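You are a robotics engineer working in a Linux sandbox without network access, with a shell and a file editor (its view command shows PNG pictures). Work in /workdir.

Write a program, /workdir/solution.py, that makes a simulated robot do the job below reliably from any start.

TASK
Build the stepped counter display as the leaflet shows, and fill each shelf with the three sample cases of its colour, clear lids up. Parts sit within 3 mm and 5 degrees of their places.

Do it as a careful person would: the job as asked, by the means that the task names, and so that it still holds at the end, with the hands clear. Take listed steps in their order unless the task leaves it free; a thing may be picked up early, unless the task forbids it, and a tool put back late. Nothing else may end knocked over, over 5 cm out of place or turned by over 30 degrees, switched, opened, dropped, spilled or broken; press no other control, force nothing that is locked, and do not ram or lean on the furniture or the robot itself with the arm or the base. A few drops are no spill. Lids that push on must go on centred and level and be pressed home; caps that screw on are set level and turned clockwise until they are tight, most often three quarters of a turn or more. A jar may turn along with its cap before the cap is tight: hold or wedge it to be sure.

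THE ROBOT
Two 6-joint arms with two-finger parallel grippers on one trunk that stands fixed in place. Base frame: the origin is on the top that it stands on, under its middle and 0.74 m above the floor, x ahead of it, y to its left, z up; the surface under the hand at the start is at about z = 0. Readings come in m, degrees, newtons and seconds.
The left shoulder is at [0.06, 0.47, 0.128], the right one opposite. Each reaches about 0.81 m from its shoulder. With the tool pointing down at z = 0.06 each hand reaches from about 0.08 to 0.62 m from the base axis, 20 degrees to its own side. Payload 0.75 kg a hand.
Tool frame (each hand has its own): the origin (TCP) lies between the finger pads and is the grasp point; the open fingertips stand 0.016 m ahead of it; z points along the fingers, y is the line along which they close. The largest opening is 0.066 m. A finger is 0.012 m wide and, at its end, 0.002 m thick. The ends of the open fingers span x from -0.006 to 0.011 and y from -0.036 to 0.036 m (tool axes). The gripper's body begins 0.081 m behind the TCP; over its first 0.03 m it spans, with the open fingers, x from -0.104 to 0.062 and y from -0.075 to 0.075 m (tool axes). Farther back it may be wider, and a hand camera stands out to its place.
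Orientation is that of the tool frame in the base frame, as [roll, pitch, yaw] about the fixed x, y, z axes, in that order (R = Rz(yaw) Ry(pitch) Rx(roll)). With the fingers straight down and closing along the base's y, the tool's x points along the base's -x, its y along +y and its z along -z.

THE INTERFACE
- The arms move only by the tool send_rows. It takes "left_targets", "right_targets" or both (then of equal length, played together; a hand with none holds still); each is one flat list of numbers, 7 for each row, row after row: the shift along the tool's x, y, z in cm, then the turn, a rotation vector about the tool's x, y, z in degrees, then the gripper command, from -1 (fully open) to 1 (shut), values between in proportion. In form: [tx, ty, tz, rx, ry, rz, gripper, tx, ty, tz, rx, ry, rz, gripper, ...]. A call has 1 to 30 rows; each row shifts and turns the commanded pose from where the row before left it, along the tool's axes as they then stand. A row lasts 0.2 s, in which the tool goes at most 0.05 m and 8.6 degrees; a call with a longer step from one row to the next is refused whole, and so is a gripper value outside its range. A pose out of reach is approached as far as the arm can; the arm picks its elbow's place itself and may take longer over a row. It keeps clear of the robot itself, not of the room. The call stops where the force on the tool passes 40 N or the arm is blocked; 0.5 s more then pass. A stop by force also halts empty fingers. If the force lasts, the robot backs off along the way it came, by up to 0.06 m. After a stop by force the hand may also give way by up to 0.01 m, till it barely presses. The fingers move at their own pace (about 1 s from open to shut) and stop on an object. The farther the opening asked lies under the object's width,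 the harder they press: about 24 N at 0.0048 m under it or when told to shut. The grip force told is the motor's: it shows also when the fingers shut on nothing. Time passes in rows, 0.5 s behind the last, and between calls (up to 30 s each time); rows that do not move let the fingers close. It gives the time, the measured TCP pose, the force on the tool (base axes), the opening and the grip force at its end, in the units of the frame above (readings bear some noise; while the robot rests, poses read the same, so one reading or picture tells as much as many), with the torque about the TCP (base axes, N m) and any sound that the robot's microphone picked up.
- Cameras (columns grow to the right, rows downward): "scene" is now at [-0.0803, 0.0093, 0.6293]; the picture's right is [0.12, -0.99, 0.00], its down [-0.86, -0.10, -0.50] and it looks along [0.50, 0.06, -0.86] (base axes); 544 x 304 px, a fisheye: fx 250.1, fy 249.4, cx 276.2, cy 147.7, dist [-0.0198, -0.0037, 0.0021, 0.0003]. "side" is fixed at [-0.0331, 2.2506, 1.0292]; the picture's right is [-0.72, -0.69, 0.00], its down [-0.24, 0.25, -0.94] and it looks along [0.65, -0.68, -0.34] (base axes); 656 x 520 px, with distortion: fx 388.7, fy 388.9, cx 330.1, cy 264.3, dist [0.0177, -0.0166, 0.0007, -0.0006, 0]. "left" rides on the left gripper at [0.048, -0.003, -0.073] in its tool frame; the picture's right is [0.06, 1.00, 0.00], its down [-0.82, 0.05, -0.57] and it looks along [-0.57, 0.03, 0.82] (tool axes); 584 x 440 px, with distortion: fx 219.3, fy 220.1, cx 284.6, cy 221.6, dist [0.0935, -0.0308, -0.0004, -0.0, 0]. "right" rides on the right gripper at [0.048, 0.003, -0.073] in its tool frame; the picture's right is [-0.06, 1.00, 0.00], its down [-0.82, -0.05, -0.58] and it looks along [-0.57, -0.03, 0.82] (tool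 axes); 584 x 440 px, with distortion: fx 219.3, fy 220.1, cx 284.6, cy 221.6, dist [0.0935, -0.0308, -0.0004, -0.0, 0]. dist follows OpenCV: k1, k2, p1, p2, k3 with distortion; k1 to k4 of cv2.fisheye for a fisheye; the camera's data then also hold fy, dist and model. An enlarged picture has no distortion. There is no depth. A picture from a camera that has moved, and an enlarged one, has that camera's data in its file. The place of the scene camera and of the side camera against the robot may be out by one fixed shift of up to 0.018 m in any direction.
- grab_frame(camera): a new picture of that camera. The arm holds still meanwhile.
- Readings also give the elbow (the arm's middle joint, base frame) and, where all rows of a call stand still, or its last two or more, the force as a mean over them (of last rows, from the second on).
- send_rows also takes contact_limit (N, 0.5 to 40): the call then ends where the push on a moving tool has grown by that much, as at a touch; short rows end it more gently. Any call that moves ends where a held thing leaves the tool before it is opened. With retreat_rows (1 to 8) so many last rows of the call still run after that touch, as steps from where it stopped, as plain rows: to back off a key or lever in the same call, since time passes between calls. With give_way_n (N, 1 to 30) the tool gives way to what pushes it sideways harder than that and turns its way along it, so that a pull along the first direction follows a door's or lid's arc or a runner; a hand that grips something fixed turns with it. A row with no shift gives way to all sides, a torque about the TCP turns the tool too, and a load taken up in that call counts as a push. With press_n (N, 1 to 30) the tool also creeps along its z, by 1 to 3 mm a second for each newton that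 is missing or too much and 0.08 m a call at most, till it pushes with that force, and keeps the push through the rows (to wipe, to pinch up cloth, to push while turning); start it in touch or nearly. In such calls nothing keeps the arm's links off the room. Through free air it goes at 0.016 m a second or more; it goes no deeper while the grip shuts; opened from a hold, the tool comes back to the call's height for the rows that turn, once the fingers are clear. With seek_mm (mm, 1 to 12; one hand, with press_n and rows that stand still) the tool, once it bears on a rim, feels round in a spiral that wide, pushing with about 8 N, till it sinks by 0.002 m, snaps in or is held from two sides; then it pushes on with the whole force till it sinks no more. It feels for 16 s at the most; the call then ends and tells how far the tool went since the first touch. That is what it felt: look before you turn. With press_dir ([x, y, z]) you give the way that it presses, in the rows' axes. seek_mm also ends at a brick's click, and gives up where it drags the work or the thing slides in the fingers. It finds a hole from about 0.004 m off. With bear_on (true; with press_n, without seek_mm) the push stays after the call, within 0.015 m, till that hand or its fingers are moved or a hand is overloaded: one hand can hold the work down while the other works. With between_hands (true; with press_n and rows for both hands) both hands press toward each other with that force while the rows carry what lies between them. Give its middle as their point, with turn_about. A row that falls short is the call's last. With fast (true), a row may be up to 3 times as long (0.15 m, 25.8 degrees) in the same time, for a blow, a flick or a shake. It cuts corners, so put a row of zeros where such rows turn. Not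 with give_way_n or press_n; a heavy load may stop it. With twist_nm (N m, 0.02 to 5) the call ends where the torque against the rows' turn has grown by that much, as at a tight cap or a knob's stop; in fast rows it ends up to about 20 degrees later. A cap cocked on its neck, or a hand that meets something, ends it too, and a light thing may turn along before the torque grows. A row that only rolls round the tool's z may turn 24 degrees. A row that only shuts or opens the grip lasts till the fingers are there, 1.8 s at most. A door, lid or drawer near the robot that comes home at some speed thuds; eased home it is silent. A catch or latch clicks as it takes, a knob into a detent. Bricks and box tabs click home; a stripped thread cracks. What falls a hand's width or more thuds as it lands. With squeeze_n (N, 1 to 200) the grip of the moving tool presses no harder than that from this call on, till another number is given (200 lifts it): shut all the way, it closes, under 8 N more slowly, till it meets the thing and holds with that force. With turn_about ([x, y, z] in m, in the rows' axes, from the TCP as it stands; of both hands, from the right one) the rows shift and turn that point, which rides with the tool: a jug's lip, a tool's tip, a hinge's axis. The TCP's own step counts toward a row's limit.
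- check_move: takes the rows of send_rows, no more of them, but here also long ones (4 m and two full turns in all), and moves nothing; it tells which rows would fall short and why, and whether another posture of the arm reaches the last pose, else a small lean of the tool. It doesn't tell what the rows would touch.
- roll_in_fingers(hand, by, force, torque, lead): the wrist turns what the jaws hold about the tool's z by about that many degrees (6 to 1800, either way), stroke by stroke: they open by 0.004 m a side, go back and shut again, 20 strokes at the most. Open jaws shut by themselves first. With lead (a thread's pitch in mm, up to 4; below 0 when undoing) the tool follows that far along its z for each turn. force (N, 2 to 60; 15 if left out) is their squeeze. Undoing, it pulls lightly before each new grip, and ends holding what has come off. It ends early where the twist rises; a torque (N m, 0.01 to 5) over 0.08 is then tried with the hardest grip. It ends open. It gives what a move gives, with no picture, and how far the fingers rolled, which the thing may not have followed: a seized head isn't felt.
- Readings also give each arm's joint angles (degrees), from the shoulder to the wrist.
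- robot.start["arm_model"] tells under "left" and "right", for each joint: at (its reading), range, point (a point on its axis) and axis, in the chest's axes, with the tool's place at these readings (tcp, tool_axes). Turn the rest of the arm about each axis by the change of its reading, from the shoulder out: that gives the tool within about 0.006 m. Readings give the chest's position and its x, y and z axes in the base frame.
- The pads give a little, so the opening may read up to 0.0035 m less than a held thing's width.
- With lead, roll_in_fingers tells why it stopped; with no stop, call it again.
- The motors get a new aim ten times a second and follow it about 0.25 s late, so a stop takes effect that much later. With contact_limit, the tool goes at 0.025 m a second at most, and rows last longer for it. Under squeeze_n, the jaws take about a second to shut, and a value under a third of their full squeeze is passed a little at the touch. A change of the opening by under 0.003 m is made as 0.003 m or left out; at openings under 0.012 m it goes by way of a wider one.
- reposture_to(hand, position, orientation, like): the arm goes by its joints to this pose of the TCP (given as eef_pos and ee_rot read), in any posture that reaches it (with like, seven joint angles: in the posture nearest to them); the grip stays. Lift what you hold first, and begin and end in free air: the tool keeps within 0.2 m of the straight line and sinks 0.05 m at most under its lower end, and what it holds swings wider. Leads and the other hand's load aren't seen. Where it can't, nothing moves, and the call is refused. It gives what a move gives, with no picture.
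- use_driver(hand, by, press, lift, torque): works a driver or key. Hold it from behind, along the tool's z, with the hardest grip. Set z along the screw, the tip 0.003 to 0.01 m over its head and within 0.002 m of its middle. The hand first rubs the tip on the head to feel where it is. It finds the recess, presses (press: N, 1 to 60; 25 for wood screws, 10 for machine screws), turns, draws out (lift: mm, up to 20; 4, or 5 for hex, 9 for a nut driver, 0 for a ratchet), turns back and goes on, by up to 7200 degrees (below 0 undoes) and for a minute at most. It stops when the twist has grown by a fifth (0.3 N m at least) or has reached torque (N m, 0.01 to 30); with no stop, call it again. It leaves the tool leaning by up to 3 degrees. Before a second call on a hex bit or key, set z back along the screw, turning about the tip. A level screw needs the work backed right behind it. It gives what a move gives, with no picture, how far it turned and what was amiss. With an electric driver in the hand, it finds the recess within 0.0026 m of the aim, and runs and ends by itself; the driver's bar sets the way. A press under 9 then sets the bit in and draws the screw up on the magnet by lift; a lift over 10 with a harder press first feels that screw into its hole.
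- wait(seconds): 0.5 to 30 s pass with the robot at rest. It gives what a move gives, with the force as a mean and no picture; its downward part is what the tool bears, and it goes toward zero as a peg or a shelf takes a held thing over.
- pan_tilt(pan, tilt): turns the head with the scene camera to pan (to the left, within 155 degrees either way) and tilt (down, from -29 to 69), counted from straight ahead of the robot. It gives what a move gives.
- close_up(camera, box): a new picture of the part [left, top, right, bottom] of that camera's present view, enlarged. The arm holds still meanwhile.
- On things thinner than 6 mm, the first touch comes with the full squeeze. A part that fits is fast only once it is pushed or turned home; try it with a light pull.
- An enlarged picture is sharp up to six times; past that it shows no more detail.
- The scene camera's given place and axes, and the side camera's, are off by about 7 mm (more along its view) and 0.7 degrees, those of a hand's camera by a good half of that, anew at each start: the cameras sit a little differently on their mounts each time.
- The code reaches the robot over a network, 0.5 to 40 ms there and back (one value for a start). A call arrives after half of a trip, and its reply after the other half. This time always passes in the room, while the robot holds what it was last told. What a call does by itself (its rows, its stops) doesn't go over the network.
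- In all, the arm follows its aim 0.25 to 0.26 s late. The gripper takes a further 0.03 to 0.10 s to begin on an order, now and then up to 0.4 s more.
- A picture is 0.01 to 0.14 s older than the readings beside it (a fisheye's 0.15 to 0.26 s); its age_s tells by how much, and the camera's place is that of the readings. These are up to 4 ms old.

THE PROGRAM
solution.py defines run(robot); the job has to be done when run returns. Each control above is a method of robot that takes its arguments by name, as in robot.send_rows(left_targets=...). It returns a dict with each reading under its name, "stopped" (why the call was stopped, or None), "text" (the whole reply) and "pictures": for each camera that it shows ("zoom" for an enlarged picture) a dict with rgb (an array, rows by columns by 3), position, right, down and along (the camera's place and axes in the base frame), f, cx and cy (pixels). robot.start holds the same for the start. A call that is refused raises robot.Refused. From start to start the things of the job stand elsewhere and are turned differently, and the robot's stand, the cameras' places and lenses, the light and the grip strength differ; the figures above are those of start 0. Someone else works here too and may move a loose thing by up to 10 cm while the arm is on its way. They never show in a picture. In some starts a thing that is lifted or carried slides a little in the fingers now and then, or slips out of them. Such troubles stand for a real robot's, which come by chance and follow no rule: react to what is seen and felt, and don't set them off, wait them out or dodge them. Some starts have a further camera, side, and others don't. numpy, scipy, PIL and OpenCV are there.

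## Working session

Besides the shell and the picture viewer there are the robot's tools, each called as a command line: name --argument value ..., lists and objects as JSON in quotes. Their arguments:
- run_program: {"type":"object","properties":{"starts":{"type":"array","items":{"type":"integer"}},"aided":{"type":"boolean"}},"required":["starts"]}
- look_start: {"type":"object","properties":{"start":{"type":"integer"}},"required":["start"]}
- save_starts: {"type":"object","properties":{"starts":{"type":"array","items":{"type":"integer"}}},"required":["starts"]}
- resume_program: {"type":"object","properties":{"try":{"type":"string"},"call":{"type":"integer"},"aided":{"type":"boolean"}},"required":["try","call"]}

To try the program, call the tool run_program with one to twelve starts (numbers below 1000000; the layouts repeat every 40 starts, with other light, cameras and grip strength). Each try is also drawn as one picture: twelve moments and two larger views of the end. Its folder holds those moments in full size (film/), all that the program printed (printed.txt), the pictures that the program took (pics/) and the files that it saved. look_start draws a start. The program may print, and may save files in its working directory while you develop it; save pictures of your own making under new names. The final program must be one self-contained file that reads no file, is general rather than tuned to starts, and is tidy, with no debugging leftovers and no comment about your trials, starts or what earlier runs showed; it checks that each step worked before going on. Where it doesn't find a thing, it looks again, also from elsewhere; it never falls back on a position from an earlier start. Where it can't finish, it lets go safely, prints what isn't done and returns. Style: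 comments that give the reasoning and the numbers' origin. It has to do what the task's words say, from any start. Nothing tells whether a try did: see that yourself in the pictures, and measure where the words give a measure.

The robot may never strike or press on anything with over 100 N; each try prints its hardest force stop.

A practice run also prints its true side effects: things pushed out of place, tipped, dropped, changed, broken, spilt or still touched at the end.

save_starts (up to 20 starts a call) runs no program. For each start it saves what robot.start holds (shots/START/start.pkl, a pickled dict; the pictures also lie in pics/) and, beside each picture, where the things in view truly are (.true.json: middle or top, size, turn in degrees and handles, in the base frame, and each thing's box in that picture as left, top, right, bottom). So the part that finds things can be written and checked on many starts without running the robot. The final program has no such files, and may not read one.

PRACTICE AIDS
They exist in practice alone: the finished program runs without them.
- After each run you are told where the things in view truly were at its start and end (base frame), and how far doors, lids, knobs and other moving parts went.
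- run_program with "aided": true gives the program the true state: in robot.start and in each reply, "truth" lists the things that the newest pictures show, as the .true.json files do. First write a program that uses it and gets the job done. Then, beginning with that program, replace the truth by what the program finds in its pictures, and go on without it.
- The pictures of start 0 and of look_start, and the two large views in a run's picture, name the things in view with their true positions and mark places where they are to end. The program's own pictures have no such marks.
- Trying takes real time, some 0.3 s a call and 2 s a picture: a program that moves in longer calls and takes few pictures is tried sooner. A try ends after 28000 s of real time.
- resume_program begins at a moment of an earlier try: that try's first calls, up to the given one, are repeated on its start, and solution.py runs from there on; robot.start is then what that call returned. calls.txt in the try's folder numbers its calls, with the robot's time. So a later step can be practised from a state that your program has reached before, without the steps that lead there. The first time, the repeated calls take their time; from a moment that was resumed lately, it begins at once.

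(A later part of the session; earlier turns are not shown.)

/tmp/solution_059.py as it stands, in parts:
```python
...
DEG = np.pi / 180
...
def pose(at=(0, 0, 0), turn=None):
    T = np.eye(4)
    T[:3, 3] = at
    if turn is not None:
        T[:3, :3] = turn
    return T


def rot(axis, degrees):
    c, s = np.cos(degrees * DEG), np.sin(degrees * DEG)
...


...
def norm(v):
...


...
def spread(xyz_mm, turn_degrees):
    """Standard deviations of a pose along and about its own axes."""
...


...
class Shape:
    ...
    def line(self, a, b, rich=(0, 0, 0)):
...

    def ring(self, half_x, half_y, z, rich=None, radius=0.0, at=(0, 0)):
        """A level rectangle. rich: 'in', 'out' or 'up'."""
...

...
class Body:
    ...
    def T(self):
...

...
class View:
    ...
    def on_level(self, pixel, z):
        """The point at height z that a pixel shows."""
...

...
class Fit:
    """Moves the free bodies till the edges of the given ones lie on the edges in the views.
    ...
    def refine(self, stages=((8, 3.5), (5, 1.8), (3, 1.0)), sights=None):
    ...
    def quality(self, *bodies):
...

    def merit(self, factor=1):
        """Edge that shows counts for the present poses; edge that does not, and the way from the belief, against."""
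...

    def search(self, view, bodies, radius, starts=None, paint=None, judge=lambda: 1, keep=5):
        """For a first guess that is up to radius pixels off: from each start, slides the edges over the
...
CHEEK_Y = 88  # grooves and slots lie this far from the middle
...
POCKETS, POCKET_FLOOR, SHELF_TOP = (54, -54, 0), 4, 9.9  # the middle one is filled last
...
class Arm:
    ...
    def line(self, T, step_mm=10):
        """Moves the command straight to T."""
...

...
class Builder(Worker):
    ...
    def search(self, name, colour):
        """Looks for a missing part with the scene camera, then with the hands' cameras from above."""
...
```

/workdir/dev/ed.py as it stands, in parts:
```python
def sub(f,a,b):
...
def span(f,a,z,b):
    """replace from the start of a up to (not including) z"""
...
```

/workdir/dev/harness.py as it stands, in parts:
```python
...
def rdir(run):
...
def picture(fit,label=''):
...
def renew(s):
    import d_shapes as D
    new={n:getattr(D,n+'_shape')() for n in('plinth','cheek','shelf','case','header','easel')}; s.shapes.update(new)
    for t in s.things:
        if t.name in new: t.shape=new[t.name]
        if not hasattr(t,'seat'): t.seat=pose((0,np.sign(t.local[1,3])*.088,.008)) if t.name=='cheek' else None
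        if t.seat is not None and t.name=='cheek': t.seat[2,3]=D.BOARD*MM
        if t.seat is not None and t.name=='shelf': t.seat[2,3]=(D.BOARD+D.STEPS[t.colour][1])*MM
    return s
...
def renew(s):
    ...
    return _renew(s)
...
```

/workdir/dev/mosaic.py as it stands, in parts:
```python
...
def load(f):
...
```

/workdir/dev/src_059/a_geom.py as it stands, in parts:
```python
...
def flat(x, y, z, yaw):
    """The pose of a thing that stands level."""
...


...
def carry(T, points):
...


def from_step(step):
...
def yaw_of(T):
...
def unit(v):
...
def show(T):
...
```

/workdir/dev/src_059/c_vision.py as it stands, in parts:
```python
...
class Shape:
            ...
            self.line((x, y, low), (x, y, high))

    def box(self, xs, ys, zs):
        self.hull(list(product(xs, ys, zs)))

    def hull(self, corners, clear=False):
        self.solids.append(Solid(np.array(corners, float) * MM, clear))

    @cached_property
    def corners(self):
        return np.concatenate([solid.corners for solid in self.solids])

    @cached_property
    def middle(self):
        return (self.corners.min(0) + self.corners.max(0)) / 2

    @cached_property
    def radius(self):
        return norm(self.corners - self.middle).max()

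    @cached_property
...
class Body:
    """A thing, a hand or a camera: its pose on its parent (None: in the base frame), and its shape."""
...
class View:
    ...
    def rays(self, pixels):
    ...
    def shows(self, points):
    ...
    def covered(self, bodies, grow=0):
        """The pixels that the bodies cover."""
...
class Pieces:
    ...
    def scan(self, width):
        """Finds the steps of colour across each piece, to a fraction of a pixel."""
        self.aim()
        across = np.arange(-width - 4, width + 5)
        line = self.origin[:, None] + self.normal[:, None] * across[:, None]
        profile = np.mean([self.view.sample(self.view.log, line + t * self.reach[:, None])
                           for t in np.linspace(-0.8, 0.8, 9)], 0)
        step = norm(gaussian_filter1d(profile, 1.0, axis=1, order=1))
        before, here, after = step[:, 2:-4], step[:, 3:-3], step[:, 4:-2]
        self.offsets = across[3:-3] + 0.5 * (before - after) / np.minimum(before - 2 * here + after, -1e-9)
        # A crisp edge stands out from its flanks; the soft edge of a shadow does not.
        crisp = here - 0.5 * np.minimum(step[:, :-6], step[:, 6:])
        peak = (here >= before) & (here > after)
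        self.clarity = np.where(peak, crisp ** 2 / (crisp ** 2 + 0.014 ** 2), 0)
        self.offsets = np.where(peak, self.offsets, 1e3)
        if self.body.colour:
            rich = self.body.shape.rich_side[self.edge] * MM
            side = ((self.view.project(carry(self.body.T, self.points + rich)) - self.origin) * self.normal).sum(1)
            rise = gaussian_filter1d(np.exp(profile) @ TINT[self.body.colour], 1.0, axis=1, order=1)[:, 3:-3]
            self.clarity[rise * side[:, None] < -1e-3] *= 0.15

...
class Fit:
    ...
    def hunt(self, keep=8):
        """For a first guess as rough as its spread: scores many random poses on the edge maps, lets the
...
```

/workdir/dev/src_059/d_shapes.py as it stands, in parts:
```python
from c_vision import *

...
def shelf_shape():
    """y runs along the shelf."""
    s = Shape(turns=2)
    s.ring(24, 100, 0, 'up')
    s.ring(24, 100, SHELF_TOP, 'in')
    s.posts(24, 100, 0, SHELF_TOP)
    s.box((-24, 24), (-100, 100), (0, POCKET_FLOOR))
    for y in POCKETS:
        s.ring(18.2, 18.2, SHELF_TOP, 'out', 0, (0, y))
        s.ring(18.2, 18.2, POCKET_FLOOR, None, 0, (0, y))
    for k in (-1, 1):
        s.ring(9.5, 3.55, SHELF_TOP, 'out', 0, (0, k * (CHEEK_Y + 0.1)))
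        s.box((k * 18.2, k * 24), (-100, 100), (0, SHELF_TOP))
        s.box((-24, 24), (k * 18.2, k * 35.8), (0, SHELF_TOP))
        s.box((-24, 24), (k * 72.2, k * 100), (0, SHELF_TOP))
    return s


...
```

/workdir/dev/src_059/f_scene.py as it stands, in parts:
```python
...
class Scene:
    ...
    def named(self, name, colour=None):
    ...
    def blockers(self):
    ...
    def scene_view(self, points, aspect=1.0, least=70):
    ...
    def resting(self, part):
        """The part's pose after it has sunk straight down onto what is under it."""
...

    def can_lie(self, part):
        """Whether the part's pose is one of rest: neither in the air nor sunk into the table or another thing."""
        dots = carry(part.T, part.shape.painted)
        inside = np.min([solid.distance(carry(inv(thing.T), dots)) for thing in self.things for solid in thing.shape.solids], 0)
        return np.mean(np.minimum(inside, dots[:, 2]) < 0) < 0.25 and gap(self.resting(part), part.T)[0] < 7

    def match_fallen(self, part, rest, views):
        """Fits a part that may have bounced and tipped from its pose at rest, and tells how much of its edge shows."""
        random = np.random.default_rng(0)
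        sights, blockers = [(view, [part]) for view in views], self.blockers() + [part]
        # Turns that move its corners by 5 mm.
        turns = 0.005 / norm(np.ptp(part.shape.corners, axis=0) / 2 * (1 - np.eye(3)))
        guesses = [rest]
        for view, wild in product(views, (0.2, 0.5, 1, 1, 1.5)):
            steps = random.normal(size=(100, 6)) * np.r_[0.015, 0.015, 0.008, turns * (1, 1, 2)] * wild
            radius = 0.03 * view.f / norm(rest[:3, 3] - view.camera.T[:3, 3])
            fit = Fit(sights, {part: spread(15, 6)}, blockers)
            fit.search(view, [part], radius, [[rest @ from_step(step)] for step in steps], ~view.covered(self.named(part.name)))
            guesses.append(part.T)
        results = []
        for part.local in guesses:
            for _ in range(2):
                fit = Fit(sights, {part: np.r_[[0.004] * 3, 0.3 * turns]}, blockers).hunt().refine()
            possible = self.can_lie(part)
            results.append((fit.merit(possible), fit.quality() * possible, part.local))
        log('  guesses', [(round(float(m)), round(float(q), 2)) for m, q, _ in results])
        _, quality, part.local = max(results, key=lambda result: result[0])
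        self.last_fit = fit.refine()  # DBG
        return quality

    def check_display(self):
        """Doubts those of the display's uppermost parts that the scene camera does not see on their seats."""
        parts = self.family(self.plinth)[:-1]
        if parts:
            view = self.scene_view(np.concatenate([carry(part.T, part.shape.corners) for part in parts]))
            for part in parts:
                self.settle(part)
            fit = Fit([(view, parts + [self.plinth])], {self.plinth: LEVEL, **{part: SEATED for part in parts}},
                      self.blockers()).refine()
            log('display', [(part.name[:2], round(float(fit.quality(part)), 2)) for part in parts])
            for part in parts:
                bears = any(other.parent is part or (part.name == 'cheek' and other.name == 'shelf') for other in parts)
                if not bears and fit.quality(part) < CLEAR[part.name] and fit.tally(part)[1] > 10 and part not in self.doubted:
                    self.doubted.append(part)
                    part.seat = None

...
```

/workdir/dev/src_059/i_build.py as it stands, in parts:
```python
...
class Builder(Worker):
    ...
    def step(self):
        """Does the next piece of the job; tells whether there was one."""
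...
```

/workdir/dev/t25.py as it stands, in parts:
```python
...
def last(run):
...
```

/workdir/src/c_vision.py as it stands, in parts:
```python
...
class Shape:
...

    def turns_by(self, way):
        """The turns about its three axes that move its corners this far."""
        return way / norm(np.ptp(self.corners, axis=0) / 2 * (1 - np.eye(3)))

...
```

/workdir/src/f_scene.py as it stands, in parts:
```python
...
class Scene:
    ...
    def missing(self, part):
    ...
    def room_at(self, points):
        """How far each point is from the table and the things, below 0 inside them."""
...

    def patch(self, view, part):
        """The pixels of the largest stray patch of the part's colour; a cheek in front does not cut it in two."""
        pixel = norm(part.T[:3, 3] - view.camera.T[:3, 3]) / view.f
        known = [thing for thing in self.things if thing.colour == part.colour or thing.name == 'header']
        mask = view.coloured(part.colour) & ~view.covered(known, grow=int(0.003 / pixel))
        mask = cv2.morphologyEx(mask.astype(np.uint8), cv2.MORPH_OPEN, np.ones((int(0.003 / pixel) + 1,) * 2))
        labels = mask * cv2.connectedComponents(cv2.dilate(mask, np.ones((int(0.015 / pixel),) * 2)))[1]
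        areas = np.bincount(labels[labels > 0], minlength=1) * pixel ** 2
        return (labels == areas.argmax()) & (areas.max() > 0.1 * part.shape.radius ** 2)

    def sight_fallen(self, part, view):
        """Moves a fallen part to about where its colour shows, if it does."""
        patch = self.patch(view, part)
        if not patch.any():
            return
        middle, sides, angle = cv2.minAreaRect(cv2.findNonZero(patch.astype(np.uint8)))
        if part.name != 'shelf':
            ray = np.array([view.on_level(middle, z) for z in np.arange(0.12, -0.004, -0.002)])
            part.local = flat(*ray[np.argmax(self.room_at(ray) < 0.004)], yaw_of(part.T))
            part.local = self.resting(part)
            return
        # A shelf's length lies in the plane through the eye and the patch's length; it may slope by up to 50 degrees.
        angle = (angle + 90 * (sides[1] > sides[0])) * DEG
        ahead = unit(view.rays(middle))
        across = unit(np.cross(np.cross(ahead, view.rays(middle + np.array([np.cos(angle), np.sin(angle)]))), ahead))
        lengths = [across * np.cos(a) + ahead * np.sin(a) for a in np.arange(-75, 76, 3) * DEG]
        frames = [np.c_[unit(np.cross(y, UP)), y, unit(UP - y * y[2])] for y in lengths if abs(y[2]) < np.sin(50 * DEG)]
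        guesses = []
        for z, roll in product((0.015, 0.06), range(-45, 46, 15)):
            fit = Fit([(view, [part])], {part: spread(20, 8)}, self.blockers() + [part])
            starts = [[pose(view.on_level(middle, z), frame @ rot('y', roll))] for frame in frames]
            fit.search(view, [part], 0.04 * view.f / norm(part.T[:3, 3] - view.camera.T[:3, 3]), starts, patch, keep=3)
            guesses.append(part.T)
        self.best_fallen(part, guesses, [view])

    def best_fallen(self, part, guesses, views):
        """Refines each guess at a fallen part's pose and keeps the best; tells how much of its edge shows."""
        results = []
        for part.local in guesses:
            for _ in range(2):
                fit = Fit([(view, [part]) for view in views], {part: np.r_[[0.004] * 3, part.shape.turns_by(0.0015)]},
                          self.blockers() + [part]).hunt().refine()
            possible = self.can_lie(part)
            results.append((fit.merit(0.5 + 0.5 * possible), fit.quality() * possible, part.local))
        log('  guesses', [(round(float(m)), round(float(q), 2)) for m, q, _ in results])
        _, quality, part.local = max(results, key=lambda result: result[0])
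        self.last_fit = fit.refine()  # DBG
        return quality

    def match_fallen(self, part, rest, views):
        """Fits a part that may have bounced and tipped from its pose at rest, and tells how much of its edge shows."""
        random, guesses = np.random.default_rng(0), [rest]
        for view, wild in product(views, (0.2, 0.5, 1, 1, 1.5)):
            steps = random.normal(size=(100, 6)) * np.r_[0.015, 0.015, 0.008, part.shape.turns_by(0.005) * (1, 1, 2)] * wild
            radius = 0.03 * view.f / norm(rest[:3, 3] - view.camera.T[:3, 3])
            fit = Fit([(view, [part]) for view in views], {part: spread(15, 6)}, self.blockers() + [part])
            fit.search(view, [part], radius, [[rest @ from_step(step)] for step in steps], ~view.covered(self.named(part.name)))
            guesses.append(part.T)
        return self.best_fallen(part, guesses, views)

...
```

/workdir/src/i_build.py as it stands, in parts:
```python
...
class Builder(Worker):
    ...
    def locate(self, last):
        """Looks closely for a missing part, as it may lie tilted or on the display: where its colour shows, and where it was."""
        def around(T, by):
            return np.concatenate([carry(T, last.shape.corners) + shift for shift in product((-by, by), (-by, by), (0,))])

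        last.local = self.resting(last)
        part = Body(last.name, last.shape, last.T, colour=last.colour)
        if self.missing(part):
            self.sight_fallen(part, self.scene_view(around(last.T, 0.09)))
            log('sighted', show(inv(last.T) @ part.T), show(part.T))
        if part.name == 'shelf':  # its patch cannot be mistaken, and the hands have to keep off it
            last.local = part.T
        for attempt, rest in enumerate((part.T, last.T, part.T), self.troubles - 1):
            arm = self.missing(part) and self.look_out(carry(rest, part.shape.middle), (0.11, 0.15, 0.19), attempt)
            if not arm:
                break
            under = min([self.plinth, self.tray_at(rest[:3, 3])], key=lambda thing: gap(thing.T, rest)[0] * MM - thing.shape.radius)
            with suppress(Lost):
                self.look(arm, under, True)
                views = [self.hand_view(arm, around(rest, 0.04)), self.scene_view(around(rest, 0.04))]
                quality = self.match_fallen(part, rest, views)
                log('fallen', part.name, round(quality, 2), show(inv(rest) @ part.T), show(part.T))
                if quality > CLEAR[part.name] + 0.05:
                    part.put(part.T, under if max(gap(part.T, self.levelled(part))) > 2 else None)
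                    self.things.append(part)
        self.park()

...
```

```bash
cd /workdir/dev; cat ed.py
PYTHONPATH=. python3 - <<'E'
from ed import *
sub('f_scene',"        self.last_fit = fit.refine()  # DBG\n","        self.last_fit = Fit(fit.sights, {part: spread(0.01, 0.01)}, fit.blockers).refine()  # DBG\n")
sub('d_shapes',"""        s.ring(9.5, 3.55, SHELF_TOP, 'out', 0, (0, k * (CHEEK_Y + 0.1)))
""","""        for z in (0, SHELF_TOP):
            s.ring(9.5, 3.55, z, 'out', 0, (0, k * (CHEEK_Y + 0.1)))
""")
span('f_scene',"        guesses = []\n        for z, roll in product","        self.best_fallen(part, guesses, [view])\n","""        guesses = []
        for z, roll in product((0.015, 0.06), range(0, 360, 20)):
            fit = Fit([(view, [part])], {part: spread(20, 8)}, self.blockers() + [part])
            starts = [[pose(view.on_level(middle, z), frame @ rot('y', roll)) @ pose(-part.shape.middle)] for frame in frames]
            fit.search(view, [part], 0.04 * view.f / norm(part.T[:3, 3] - view.camera.T[:3, 3]), starts, patch, keep=3)
            guesses.append((fit.refine().merit(), part.T))
        self.best_fallen(part, [T for _, T in sorted(guesses, key=lambda guess: -guess[0])[:10]], [view])
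""")
E
grep -n "guesses" ../src/f_scene.py
cat > fal3.py <<'E'
# python3 fal3.py RUN:start n n ...   replays sight<n> and the following match
from harness import *
import time,f_scene,re
from f_scene import *
if 'v' in sys.argv: f_scene.log=print
else: f_scene.log=lambda *a:0
ims=[]
def fresh(s,p): renew(s); p.shape=s.shapes[p.name]
def tilt(T): return round(np.arccos(T[2,2])/DEG)
for a in sys.argv[1:]:
    if ':' in a: d=rdir(a); continue
    if a=='v': continue
    s,part,view=pickle.load(open(f'{d}/sight{a}.pkl','rb')); fresh(s,part); t=time.time(); s.last_fit=None; s.sight_fallen(part,view)
    print(d[-11:],a,'sighted',show(part.T)[:3],tilt(part.T),'%.2f'%(s.last_fit.quality() if s.last_fit else 0),'%.0fs'%(time.time()-t),end=' | '); rest=part.T
    m=min((int(re.findall(r'(\d+)\.pkl',f)[0]) for f in glob.glob(f'{d}/match*.pkl')),key=lambda m:(m<int(a),m))
    s,part,_,views=pickle.load(open(f'{d}/match{m}.pkl','rb')); fresh(s,part); t=time.time(); q=s.match_fallen(part,rest,views)
    print('match',m,round(q,2),show(part.T)[:3],tilt(part.T),'%.0fs'%(time.time()-t),flush=True)
    im=picture(s.last_fit,f'{a} {q:.2f}')
    for i in range(0,im.shape[1],584):
        p=im[:,i:i+584]; k=min(380/p.shape[1],300/p.shape[0]); p=cv2.resize(p,None,fx=k,fy=k,interpolation=cv2.INTER_AREA)
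        ims.append(np.pad(p,((0,300-p.shape[0]),(0,380-p.shape[1]),(0,0))))
while len(ims)%4: ims.append(ims[0]*0)
cv2.imwrite('v/t.png',np.vstack([np.hstack(ims[i:i+4]) for i in range(0,len(ims),4)]))
E
for s in 60 62 66 69; do ls ../runs/061_start$s | grep 'sight.*pkl' | tr '\n' ' '; echo; done
```

```text
def sub(f,a,b):
    f='/workdir/src/'+f+'.py'; s=open(f).read(); assert s.count(a)==1,(f,a,s.count(a)); open(f,'w').write(s.replace(a,b))
def span(f,a,z,b):
    """replace from the start of a up to (not including) z"""
    f='/workdir/src/'+f+'.py'; s=open(f).read(); assert s.count(a)==1,(f,a,s.count(a)); i=s.index(a); j=s.index(z,i+1) if z else len(s); open(f,'w').write(s[:i]+b+s[j:])
276:        guesses = []
281:            guesses.append((fit.refine().merit(), part.T))
282:        self.best_fallen(part, [T for _, T in sorted(guesses, key=lambda guess: -guess[0])[:10]], [view])
283:        self.best_fallen(part, guesses, [view])
285:    def best_fallen(self, part, guesses, views):
288:        for part.local in guesses:
294:        log('  guesses', [(round(float(m)), round(float(q), 2)) for m, q, _ in results])
301:        random, guesses = np.random.default_rng(0), [rest]
307:            guesses.append(part.T)
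308:        return self.best_fallen(part, guesses, views)
sight317.pkl sight353.pkl sight370.pkl sight416.pkl sight484.pkl sight553.pkl sight625.pkl sight689.pkl sight802.pkl sight852.pkl 
sight304.pkl sight351.pkl sight418.pkl sight485.pkl sight552.pkl sight623.pkl sight690.pkl sight760.pkl sight829.pkl 
sight311.pkl sight350.pkl sight390.pkl sight431.pkl sight470.pkl sight497.pkl sight539.pkl sight578.pkl sight619.pkl 
sight310.pkl sight377.pkl sight444.pkl sight510.pkl sight577.pkl sight645.pkl sight713.pkl sight782.pkl sight846.pkl 
```

```bash
cd /workdir/dev; sed -i '283d' ../src/f_scene.py; timeout 570 python3 fal3.py 61:60 317 370 802 852 61:62 304 351 61:66 311 497 61:69 310 645
```

```text
061_start60 317 sighted [499.9, -195.0, 14.8] 5 0.94 10s | match 322 0.89 [500.0, -194.6, 15.1] 5 10s
061_start60 370 sighted [500.0, -194.7, 15.0] 5 0.91 9s | match 375 0.88 [499.7, -194.6, 15.0] 5 11s
061_start60 802 sighted [456.6, -319.9, 8.4] 1 0.91 10s | match 807 0.92 [460.7, -322.0, 3.6] 0 8s
061_start60 852 sighted [481.2, -203.5, 14.3] 26 0.92 10s | match 857 0.74 [478.6, -201.2, 17.0] 26 11s
061_start62 304 sighted [523.9, -186.2, 9.7] 5 0.85 11s | match 309 0.89 [524.6, -186.5, 9.2] 5 12s
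061_start62 351 sighted [525.6, -177.0, 8.5] 6 0.54 12s | match 356 0.52 [525.2, -177.0, 8.8] 6 11s
061_start66 311 sighted [507.1, -283.4, 11.1] 2 0.93 9s | match 316 0.86 [506.5, -283.1, 11.7] 2 11s
061_start66 497 sighted [507.6, -283.4, 10.8] 2 0.94 10s | match 503 0.91 [505.8, -283.0, 12.4] 2 12s
061_start69 310 sighted [427.8, -65.4, 58.3] 105 0.73 10s | match 315 0.78 [427.6, -64.9, 60.0] 104 10s
061_start69 645 sighted [424.0, -64.8, 64.5] 104 0.76 9s | match 650 0.78 [425.1, -64.7, 63.8] 104 13s
```

View /workdir/dev/v/t.png

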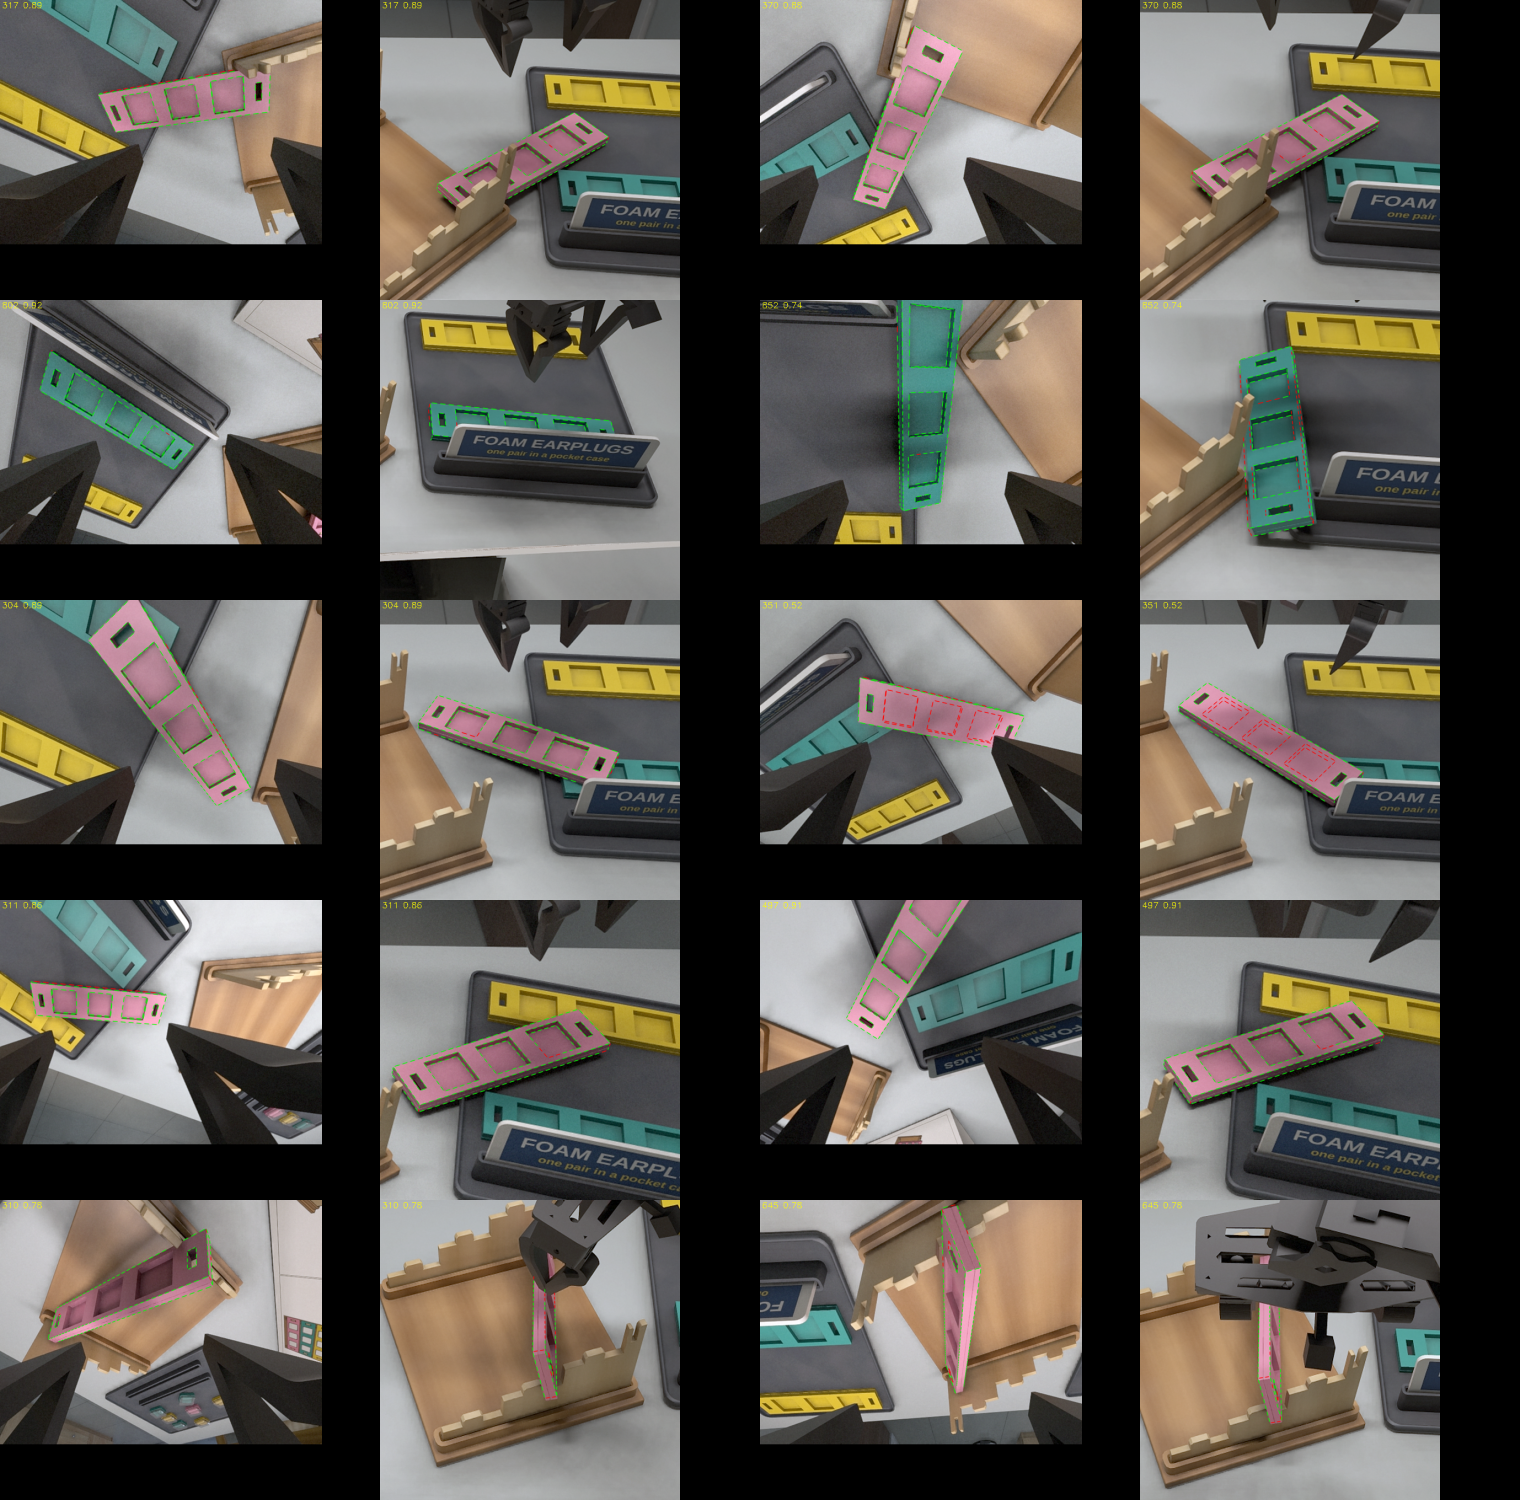

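```bash
cd /workdir/dev; PYTHONPATH=. python3 - <<'E'
from ed import *
sub('c_vision',"        if self.body.colour:\n            rich","        if self.body.colour and self.body.T[2, 2] > 0.8:  # the light comes from above\n            rich")
span('f_scene',"    def best_fallen","    def match_fallen",'''    def best_fallen(self, part, guesses, views):
        """Refines each guess at a fallen part's pose and keeps the best; tells how much of its edge shows."""
        def refined(T):
            part.local = T
            for _ in range(2):
                fit = Fit([(view, [part]) for view in views], {part: np.r_[[0.004] * 3, part.shape.turns_by(0.0015)]},
                          self.blockers() + [part]).hunt().refine()
            possible = self.can_lie(part)
            return fit.merit(0.5 + 0.5 * possible), fit.quality() * possible, part.local

        results = sorted(map(refined, guesses), key=lambda result: -result[0])
        # Its outline is the same when it is turned over.
        results += [refined(T @ part.shape.turned_over) for _, _, T in results[:2]]
        log('  guesses', [(round(float(m)), round(float(q), 2), round(np.arccos(T[2, 2]) / DEG)) for m, q, T in results])
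        _, quality, part.local = max(results, key=lambda result: result[0])
        self.last_fit = Fit([(view, [part]) for view in views], {part: spread(0.01, 0.01)}, self.blockers() + [part]).refine()  # DBG
        return quality

''')
sub('c_vision','''    def turns_by(self, way):''','''    @cached_property
    def turned_over(self):
        return pose(self.middle, rot('y', 180)) @ pose(-self.middle)

    def turns_by(self, way):''')
E
timeout 570 python3 fal3.py v 61:62 304 351 418 61:69 310 645
```

```text
  guesses [(68, 0.85, 5), (67, 0.84, 5), (64, 0.82, 7), (52, 0.8, 133), (45, 0.83, 44), (28, 0.0, 44), (25, 0.0, 47), (24, 0.0, 133), (23, 0.0, 8), (19, 0.0, 45), (43, 0.87, 175), (42, 0.88, 175)]
061_start62 304 sighted [523.9, -186.2, 9.7] 5 0.85 12s |   guesses [(216, 0.89, 5), (216, 0.89, 5), (216, 0.89, 5), (216, 0.89, 5), (216, 0.89, 5), (216, 0.89, 5), (216, 0.89, 5), (216, 0.89, 5), (216, 0.89, 5), (216, 0.89, 5), (216, 0.89, 5), (117, 0.86, 175), (117, 0.86, 175)]
match 309 0.89 [524.6, -186.5, 9.2] 5 12s
  guesses [(41, 0.76, 130), (40, 0.75, 47), (40, 0.76, 47), (39, 0.77, 130), (38, 0.9, 174), (31, 0.54, 6), (30, 0.72, 47), (29, 0.73, 163), (22, 0.0, 47), (19, 0.0, 130), (24, 0.71, 50), (21, 0.58, 133)]
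061_start62 351 sighted [485.1, -143.6, 64.9] 130 0.76 11s |   guesses [(73, 0.61, 130), (62, 0.54, 130), (55, 0.52, 129), (37, 0.46, 137), (35, 0.44, 130), (31, 0.0, 129), (30, 0.0, 129), (27, 0.37, 152), (26, 0.36, 148), (24, 0.0, 129), (3, 0.0, 153), (67, 0.48, 50), (67, 0.48, 50)]
match 356 0.61 [481.7, -144.1, 67.5] 130 14s
  guesses [(43, 0.77, 130), (42, 0.76, 47), (42, 0.77, 47), (40, 0.9, 174), (40, 0.77, 130), (39, 0.76, 130), (33, 0.54, 6), (33, 0.49, 42), (22, 0.0, 47), (20, 0.0, 130), (24, 0.69, 50), (22, 0.59, 133)]
061_start62 418 sighted [468.9, -166.4, 60.8] 130 0.77 11s |   guesses [(59, 0.51, 130), (57, 0.52, 129), (57, 0.51, 129), (56, 0.51, 129), (42, 0.45, 137), (41, 0.45, 151), (38, 0.41, 132), (37, 0.0, 130), (33, 0.0, 130), (17, 0.0, 151), (17, 0.0, 150), (52, 0.4, 50), (59, 0.42, 50)]
match 423 0.51 [467.9, -166.4, 61.5] 130 14s
  guesses [(54, 0.75, 75), (54, 0.75, 75), (46, 0.73, 74), (40, 0.74, 87), (38, 0.76, 105), (29, 0.73, 105), (27, 0.56, 127), (27, 0.45, 64), (25, 0.55, 99), (23, 0.37, 39), (37, 0.77, 105), (37, 0.78, 105)]
061_start69 310 sighted [423.9, -55.5, 59.9] 75 0.74 10s |   guesses [(130, 0.81, 76), (130, 0.81, 76), (130, 0.81, 76), (130, 0.81, 76), (130, 0.81, 76), (130, 0.81, 76), (130, 0.81, 76), (130, 0.81, 76), (130, 0.81, 76), (130, 0.81, 76), (130, 0.81, 76), (80, 0.8, 104), (80, 0.8, 104)]
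match 315 0.81 [427.4, -55.3, 57.5] 76 13s
  guesses [(48, 0.75, 75), (34, 0.73, 74), (34, 0.77, 104), (28, 0.43, 63), (27, 0.62, 100), (24, 0.55, 127), (23, 0.53, 121), (22, 0.41, 37), (12, 0.0, 75), (12, 0.0, 83), (34, 0.78, 105), (21, 0.74, 105)]
061_start69 645 sighted [426.1, -55.7, 58.0] 75 0.75 10s |   guesses [(111, 0.74, 75), (111, 0.74, 75), (111, 0.74, 75), (111, 0.74, 75), (111, 0.74, 75), (111, 0.74, 75), (111, 0.74, 75), (111, 0.74, 75), (111, 0.74, 75), (111, 0.74, 75), (44, 0.47, 88), (75, 0.8, 104), (75, 0.8, 104)]
match 650 0.74 [424.4, -55.1, 60.6] 75 14s
```

```bash
cd /workdir/dev; PYTHONPATH=. python3 - <<'E'
from ed import *
span('f_scene',"    def can_lie","    def patch",'''    def can_lie(self, part):
        """Whether the part's pose is one of rest: not sunk into the table or another thing, and borne round its middle."""
        inner = carry(part.T, part.shape.painted)
        dots = np.concatenate([inner] + [carry(part.T, solid.dots) for solid in part.shape.solids])
        props = np.float32(dots[self.room_at(dots) < 0.007, :2])
        if np.mean(self.room_at(inner) < 0) > 0.25 or not len(props):
            return False
        return cv2.pointPolygonTest(cv2.convexHull(props), carry(part.T, part.shape.middle)[:2].tolist(), True) > -0.012

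''')
span('f_scene',"    def sight_fallen","    def check_display",'''    def sight_fallen(self, part, view):
        """Likely poses, the best first, of a fallen part where its colour shows; none if it does not."""
        patch = self.patch(view, part)
        if not patch.any():
            return []
        middle, sides, angle = cv2.minAreaRect(cv2.findNonZero(patch.astype(np.uint8)))
        if part.name != 'shelf':
            ray = np.array([view.on_level(middle, z) for z in np.arange(0.12, -0.004, -0.002)])
            part.local = flat(*ray[np.argmax(self.room_at(ray) < 0.004)], yaw_of(part.T))
            return [self.resting(part)]
        # A shelf's length lies in the plane through the eye and the patch's length; it may slope by up to 50 degrees.
        angle = (angle + 90 * (sides[1] > sides[0])) * DEG
        ahead = unit(view.rays(middle))
        across = unit(np.cross(np.cross(ahead, view.rays(middle + np.array([np.cos(angle), np.sin(angle)]))), ahead))
        lengths = [across * np.cos(a) + ahead * np.sin(a) for a in np.arange(-75, 76, 3) * DEG]
        frames = [np.c_[unit(np.cross(y, UP)), y, unit(UP - y * y[2])] for y in lengths if abs(y[2]) < np.sin(50 * DEG)]
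        guesses = []
        for z, roll in product((0.015, 0.06), range(0, 360, 20)):
            fit = Fit([(view, [part])], {part: spread(20, 8)}, self.blockers() + [part])
            starts = [[part.shape.centred(view.on_level(middle, z), frame @ rot('y', roll))] for frame in frames]
            fit.search(view, [part], 0.04 * view.f / norm(part.T[:3, 3] - view.camera.T[:3, 3]), starts, patch, keep=3)
            guesses.append((fit.refine().merit() * fit.quality(), part.T))
        guesses = [T for _, T in sorted(guesses, key=lambda guess: -guess[0])[:12]]
        return [T for _, T in self.rank_fallen(part, guesses, [view])]

    def rank_fallen(self, part, guesses, views):
        """Refines each guess at a fallen part's pose. Gives how much of its edge shows, and the pose; the best first."""
        def refined(T):
            part.local = T
            for _ in range(2):
                fit = Fit([(view, [part]) for view in views], {part: np.r_[[0.004] * 3, part.shape.turns_by(0.0015)]},
                          self.blockers() + [part]).hunt().refine()
            possible = self.can_lie(part)
            return -fit.merit(fit.quality() * (0.5 + 0.5 * possible)), fit.quality() * possible, part.local

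        results = sorted(map(refined, guesses), key=lambda result: result[0])
        # Its outline is the same when it is turned over.
        results += [refined(T @ part.shape.centred(part.shape.middle, rot('y', 180))) for _, _, T in results[:2]]
        results.sort(key=lambda result: result[0])
        log('  guesses', [(-round(float(m)), round(float(q), 2), round(np.arccos(T[2, 2]) / DEG)) for m, q, T in results])
        part.local = results[0][2]  # DBG
        self.last_fit = Fit([(view, [part]) for view in views], {part: spread(0.01, 0.01)}, self.blockers() + [part]).refine()  # DBG
        return [result[1:] for result in results]

    def match_fallen(self, part, rest, guesses, views):
        """Fits a part that may have bounced and tumbled from its pose at rest, and tells how much of its edge shows."""
        random, guesses, middle = np.random.default_rng(0), [rest, *guesses], carry(rest, part.shape.middle)
        # How wild the tries are, and by how much they are tipped over: a case may lie on any side.
        tries = [(0.3, 0), (1, 0), (1.5, 0)] + [(0.5, 0), (0.3, 90), (1, 90), (0.3, 180), (1, 180)] * (part.name == 'case')
        for view, (wild, tipped) in product(views, tries):
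            steps = random.normal(size=(100, 6)) * np.r_[0.015, 0.015, 0.008, part.shape.turns_by(0.005)] * wild
            turns = [rot('z', yaw) @ rot('y', tipped) if part.name == 'case' else rest[:3, :3] for yaw in np.arange(100) * 3.6]
            starts = [[part.shape.centred(middle + step[:3], from_step(step)[:3, :3] @ turn)] for step, turn in zip(steps, turns)]
            fit = Fit([(view, [part]) for view in views], {part: spread(15, 6)}, self.blockers() + [part])
            fit.search(view, [part], 0.03 * view.f / norm(middle - view.camera.T[:3, 3]), starts,
                       ~view.covered(self.named(part.name)))
            guesses.append(part.T)
        quality, part.local = self.rank_fallen(part, guesses, views)[0]
        return quality

''')
sub('f_scene',"""np.r_[0.015, 0.015, 0.008, part.shape.turns_by(0.005)] * wild
            turns = [rot('z', yaw) @ rot('y', tipped) if part.name == 'case' else rest[:3, :3] for yaw in np.arange(100) * 3.6]
            starts = [[part.shape.centred(middle + step[:3], from_step(step)[:3, :3] @ turn)] for step, turn in zip(steps, turns)]""",
"""np.r_[0.015, 0.015, 0.008, part.shape.turns_by(0.005) * (1, 1, 2)] * wild
            turns = [rot('z', yaw) @ rot('y', tipped) if part.name == 'case' else rest[:3, :3] for yaw in np.arange(100) * 3.6]
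            starts = [[part.shape.centred(middle + step[:3], turn @ from_step(step)[:3, :3])] for step, turn in zip(steps, turns)]""")
sub('c_vision','''    @cached_property
    def turned_over(self):
        return pose(self.middle, rot('y', 180)) @ pose(-self.middle)
''','''    def centred(self, at, turn):
        """The pose with that turn which has the middle at this point."""
        return pose(at, turn) @ pose(-self.middle)
''')
sub('i_build','''        part = Body(last.name, last.shape, last.T, colour=last.colour)
        if self.missing(part):
            self.sight_fallen(part, self.scene_view(around(last.T, 0.09)))
            log('sighted', show(inv(last.T) @ part.T), show(part.T))
        if part.name == 'shelf':  # its patch cannot be mistaken, and the hands have to keep off it
            last.local = part.T
        for attempt, rest in enumerate((part.T, last.T, part.T), self.troubles - 1):
''','''        part = Body(last.name, last.shape, last.T, colour=last.colour)
        guesses = self.missing(part) and self.sight_fallen(part, self.scene_view(around(last.T, 0.09))) or [last.T]
        log('sighted', show(inv(last.T) @ guesses[0]), show(guesses[0]))
        if part.name == 'shelf':  # its patch cannot be mistaken, and the hands have to keep off it
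            last.local = guesses[0]
        for attempt, rest in enumerate((guesses[0], last.T, guesses[0]), self.troubles - 1):
''')
sub('i_build',"self.match_fallen(part, rest, views)","self.match_fallen(part, rest, guesses[:8], views)")
E
sed -i 's/s.sight_fallen(part,view)/G=s.sight_fallen(part,view); part.local=(G or [part.T])[0]/; s/s,part,_,views=pickle.load(open(f.{d}\/match{m}.pkl.,.rb.))/s,part,*_,views=pickle.load(open(f"{d}\/match{m}.pkl","rb"))/; s/s.match_fallen(part,rest,views)/s.match_fallen(part,rest,G[:8],views)/' fal3.py
timeout 570 python3 fal3.py 61:60 317 802 852 61:62 304 351 418 485 61:66 311 61:69 310 645
```

```text
061_start60 317 sighted [499.9, -195.0, 14.8] 5 0.94 10s | match 322 0.89 [500.0, -194.6, 15.1] 5 8s
061_start60 802 sighted [432.7, -290.8, 58.8] 47 0.80 9s | match 807 0.92 [460.7, -322.0, 3.6] 0 10s
061_start60 852 sighted [481.2, -203.5, 14.3] 26 0.92 9s | match 857 0.74 [478.6, -201.2, 17.0] 26 9s
061_start62 304 sighted [523.9, -186.2, 9.7] 5 0.85 10s | match 309 0.89 [524.6, -186.5, 9.2] 5 9s
061_start62 351 sighted [525.4, -175.9, 18.6] 174 0.90 9s | match 356 0.87 [525.3, -176.0, 18.6] 174 8s
061_start62 418 sighted [526.2, -176.1, 17.8] 174 0.90 10s | match 423 0.87 [525.3, -176.3, 18.3] 174 8s
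061_start62 485 sighted [526.2, -176.2, 17.8] 174 0.91 10s | match 491 0.85 [525.0, -176.3, 18.5] 174 8s
061_start66 311 sighted [507.1, -283.4, 11.1] 2 0.93 8s | match 316 0.86 [506.5, -283.1, 11.7] 2 8s
061_start69 310 sighted [428.0, -56.0, 55.0] 75 0.76 8s | match 315 0.81 [427.4, -55.3, 57.5] 76 9s
061_start69 645 sighted [424.7, -55.6, 59.2] 75 0.75 8s | match 650 0.74 [424.4, -55.1, 60.6] 75 10s
```

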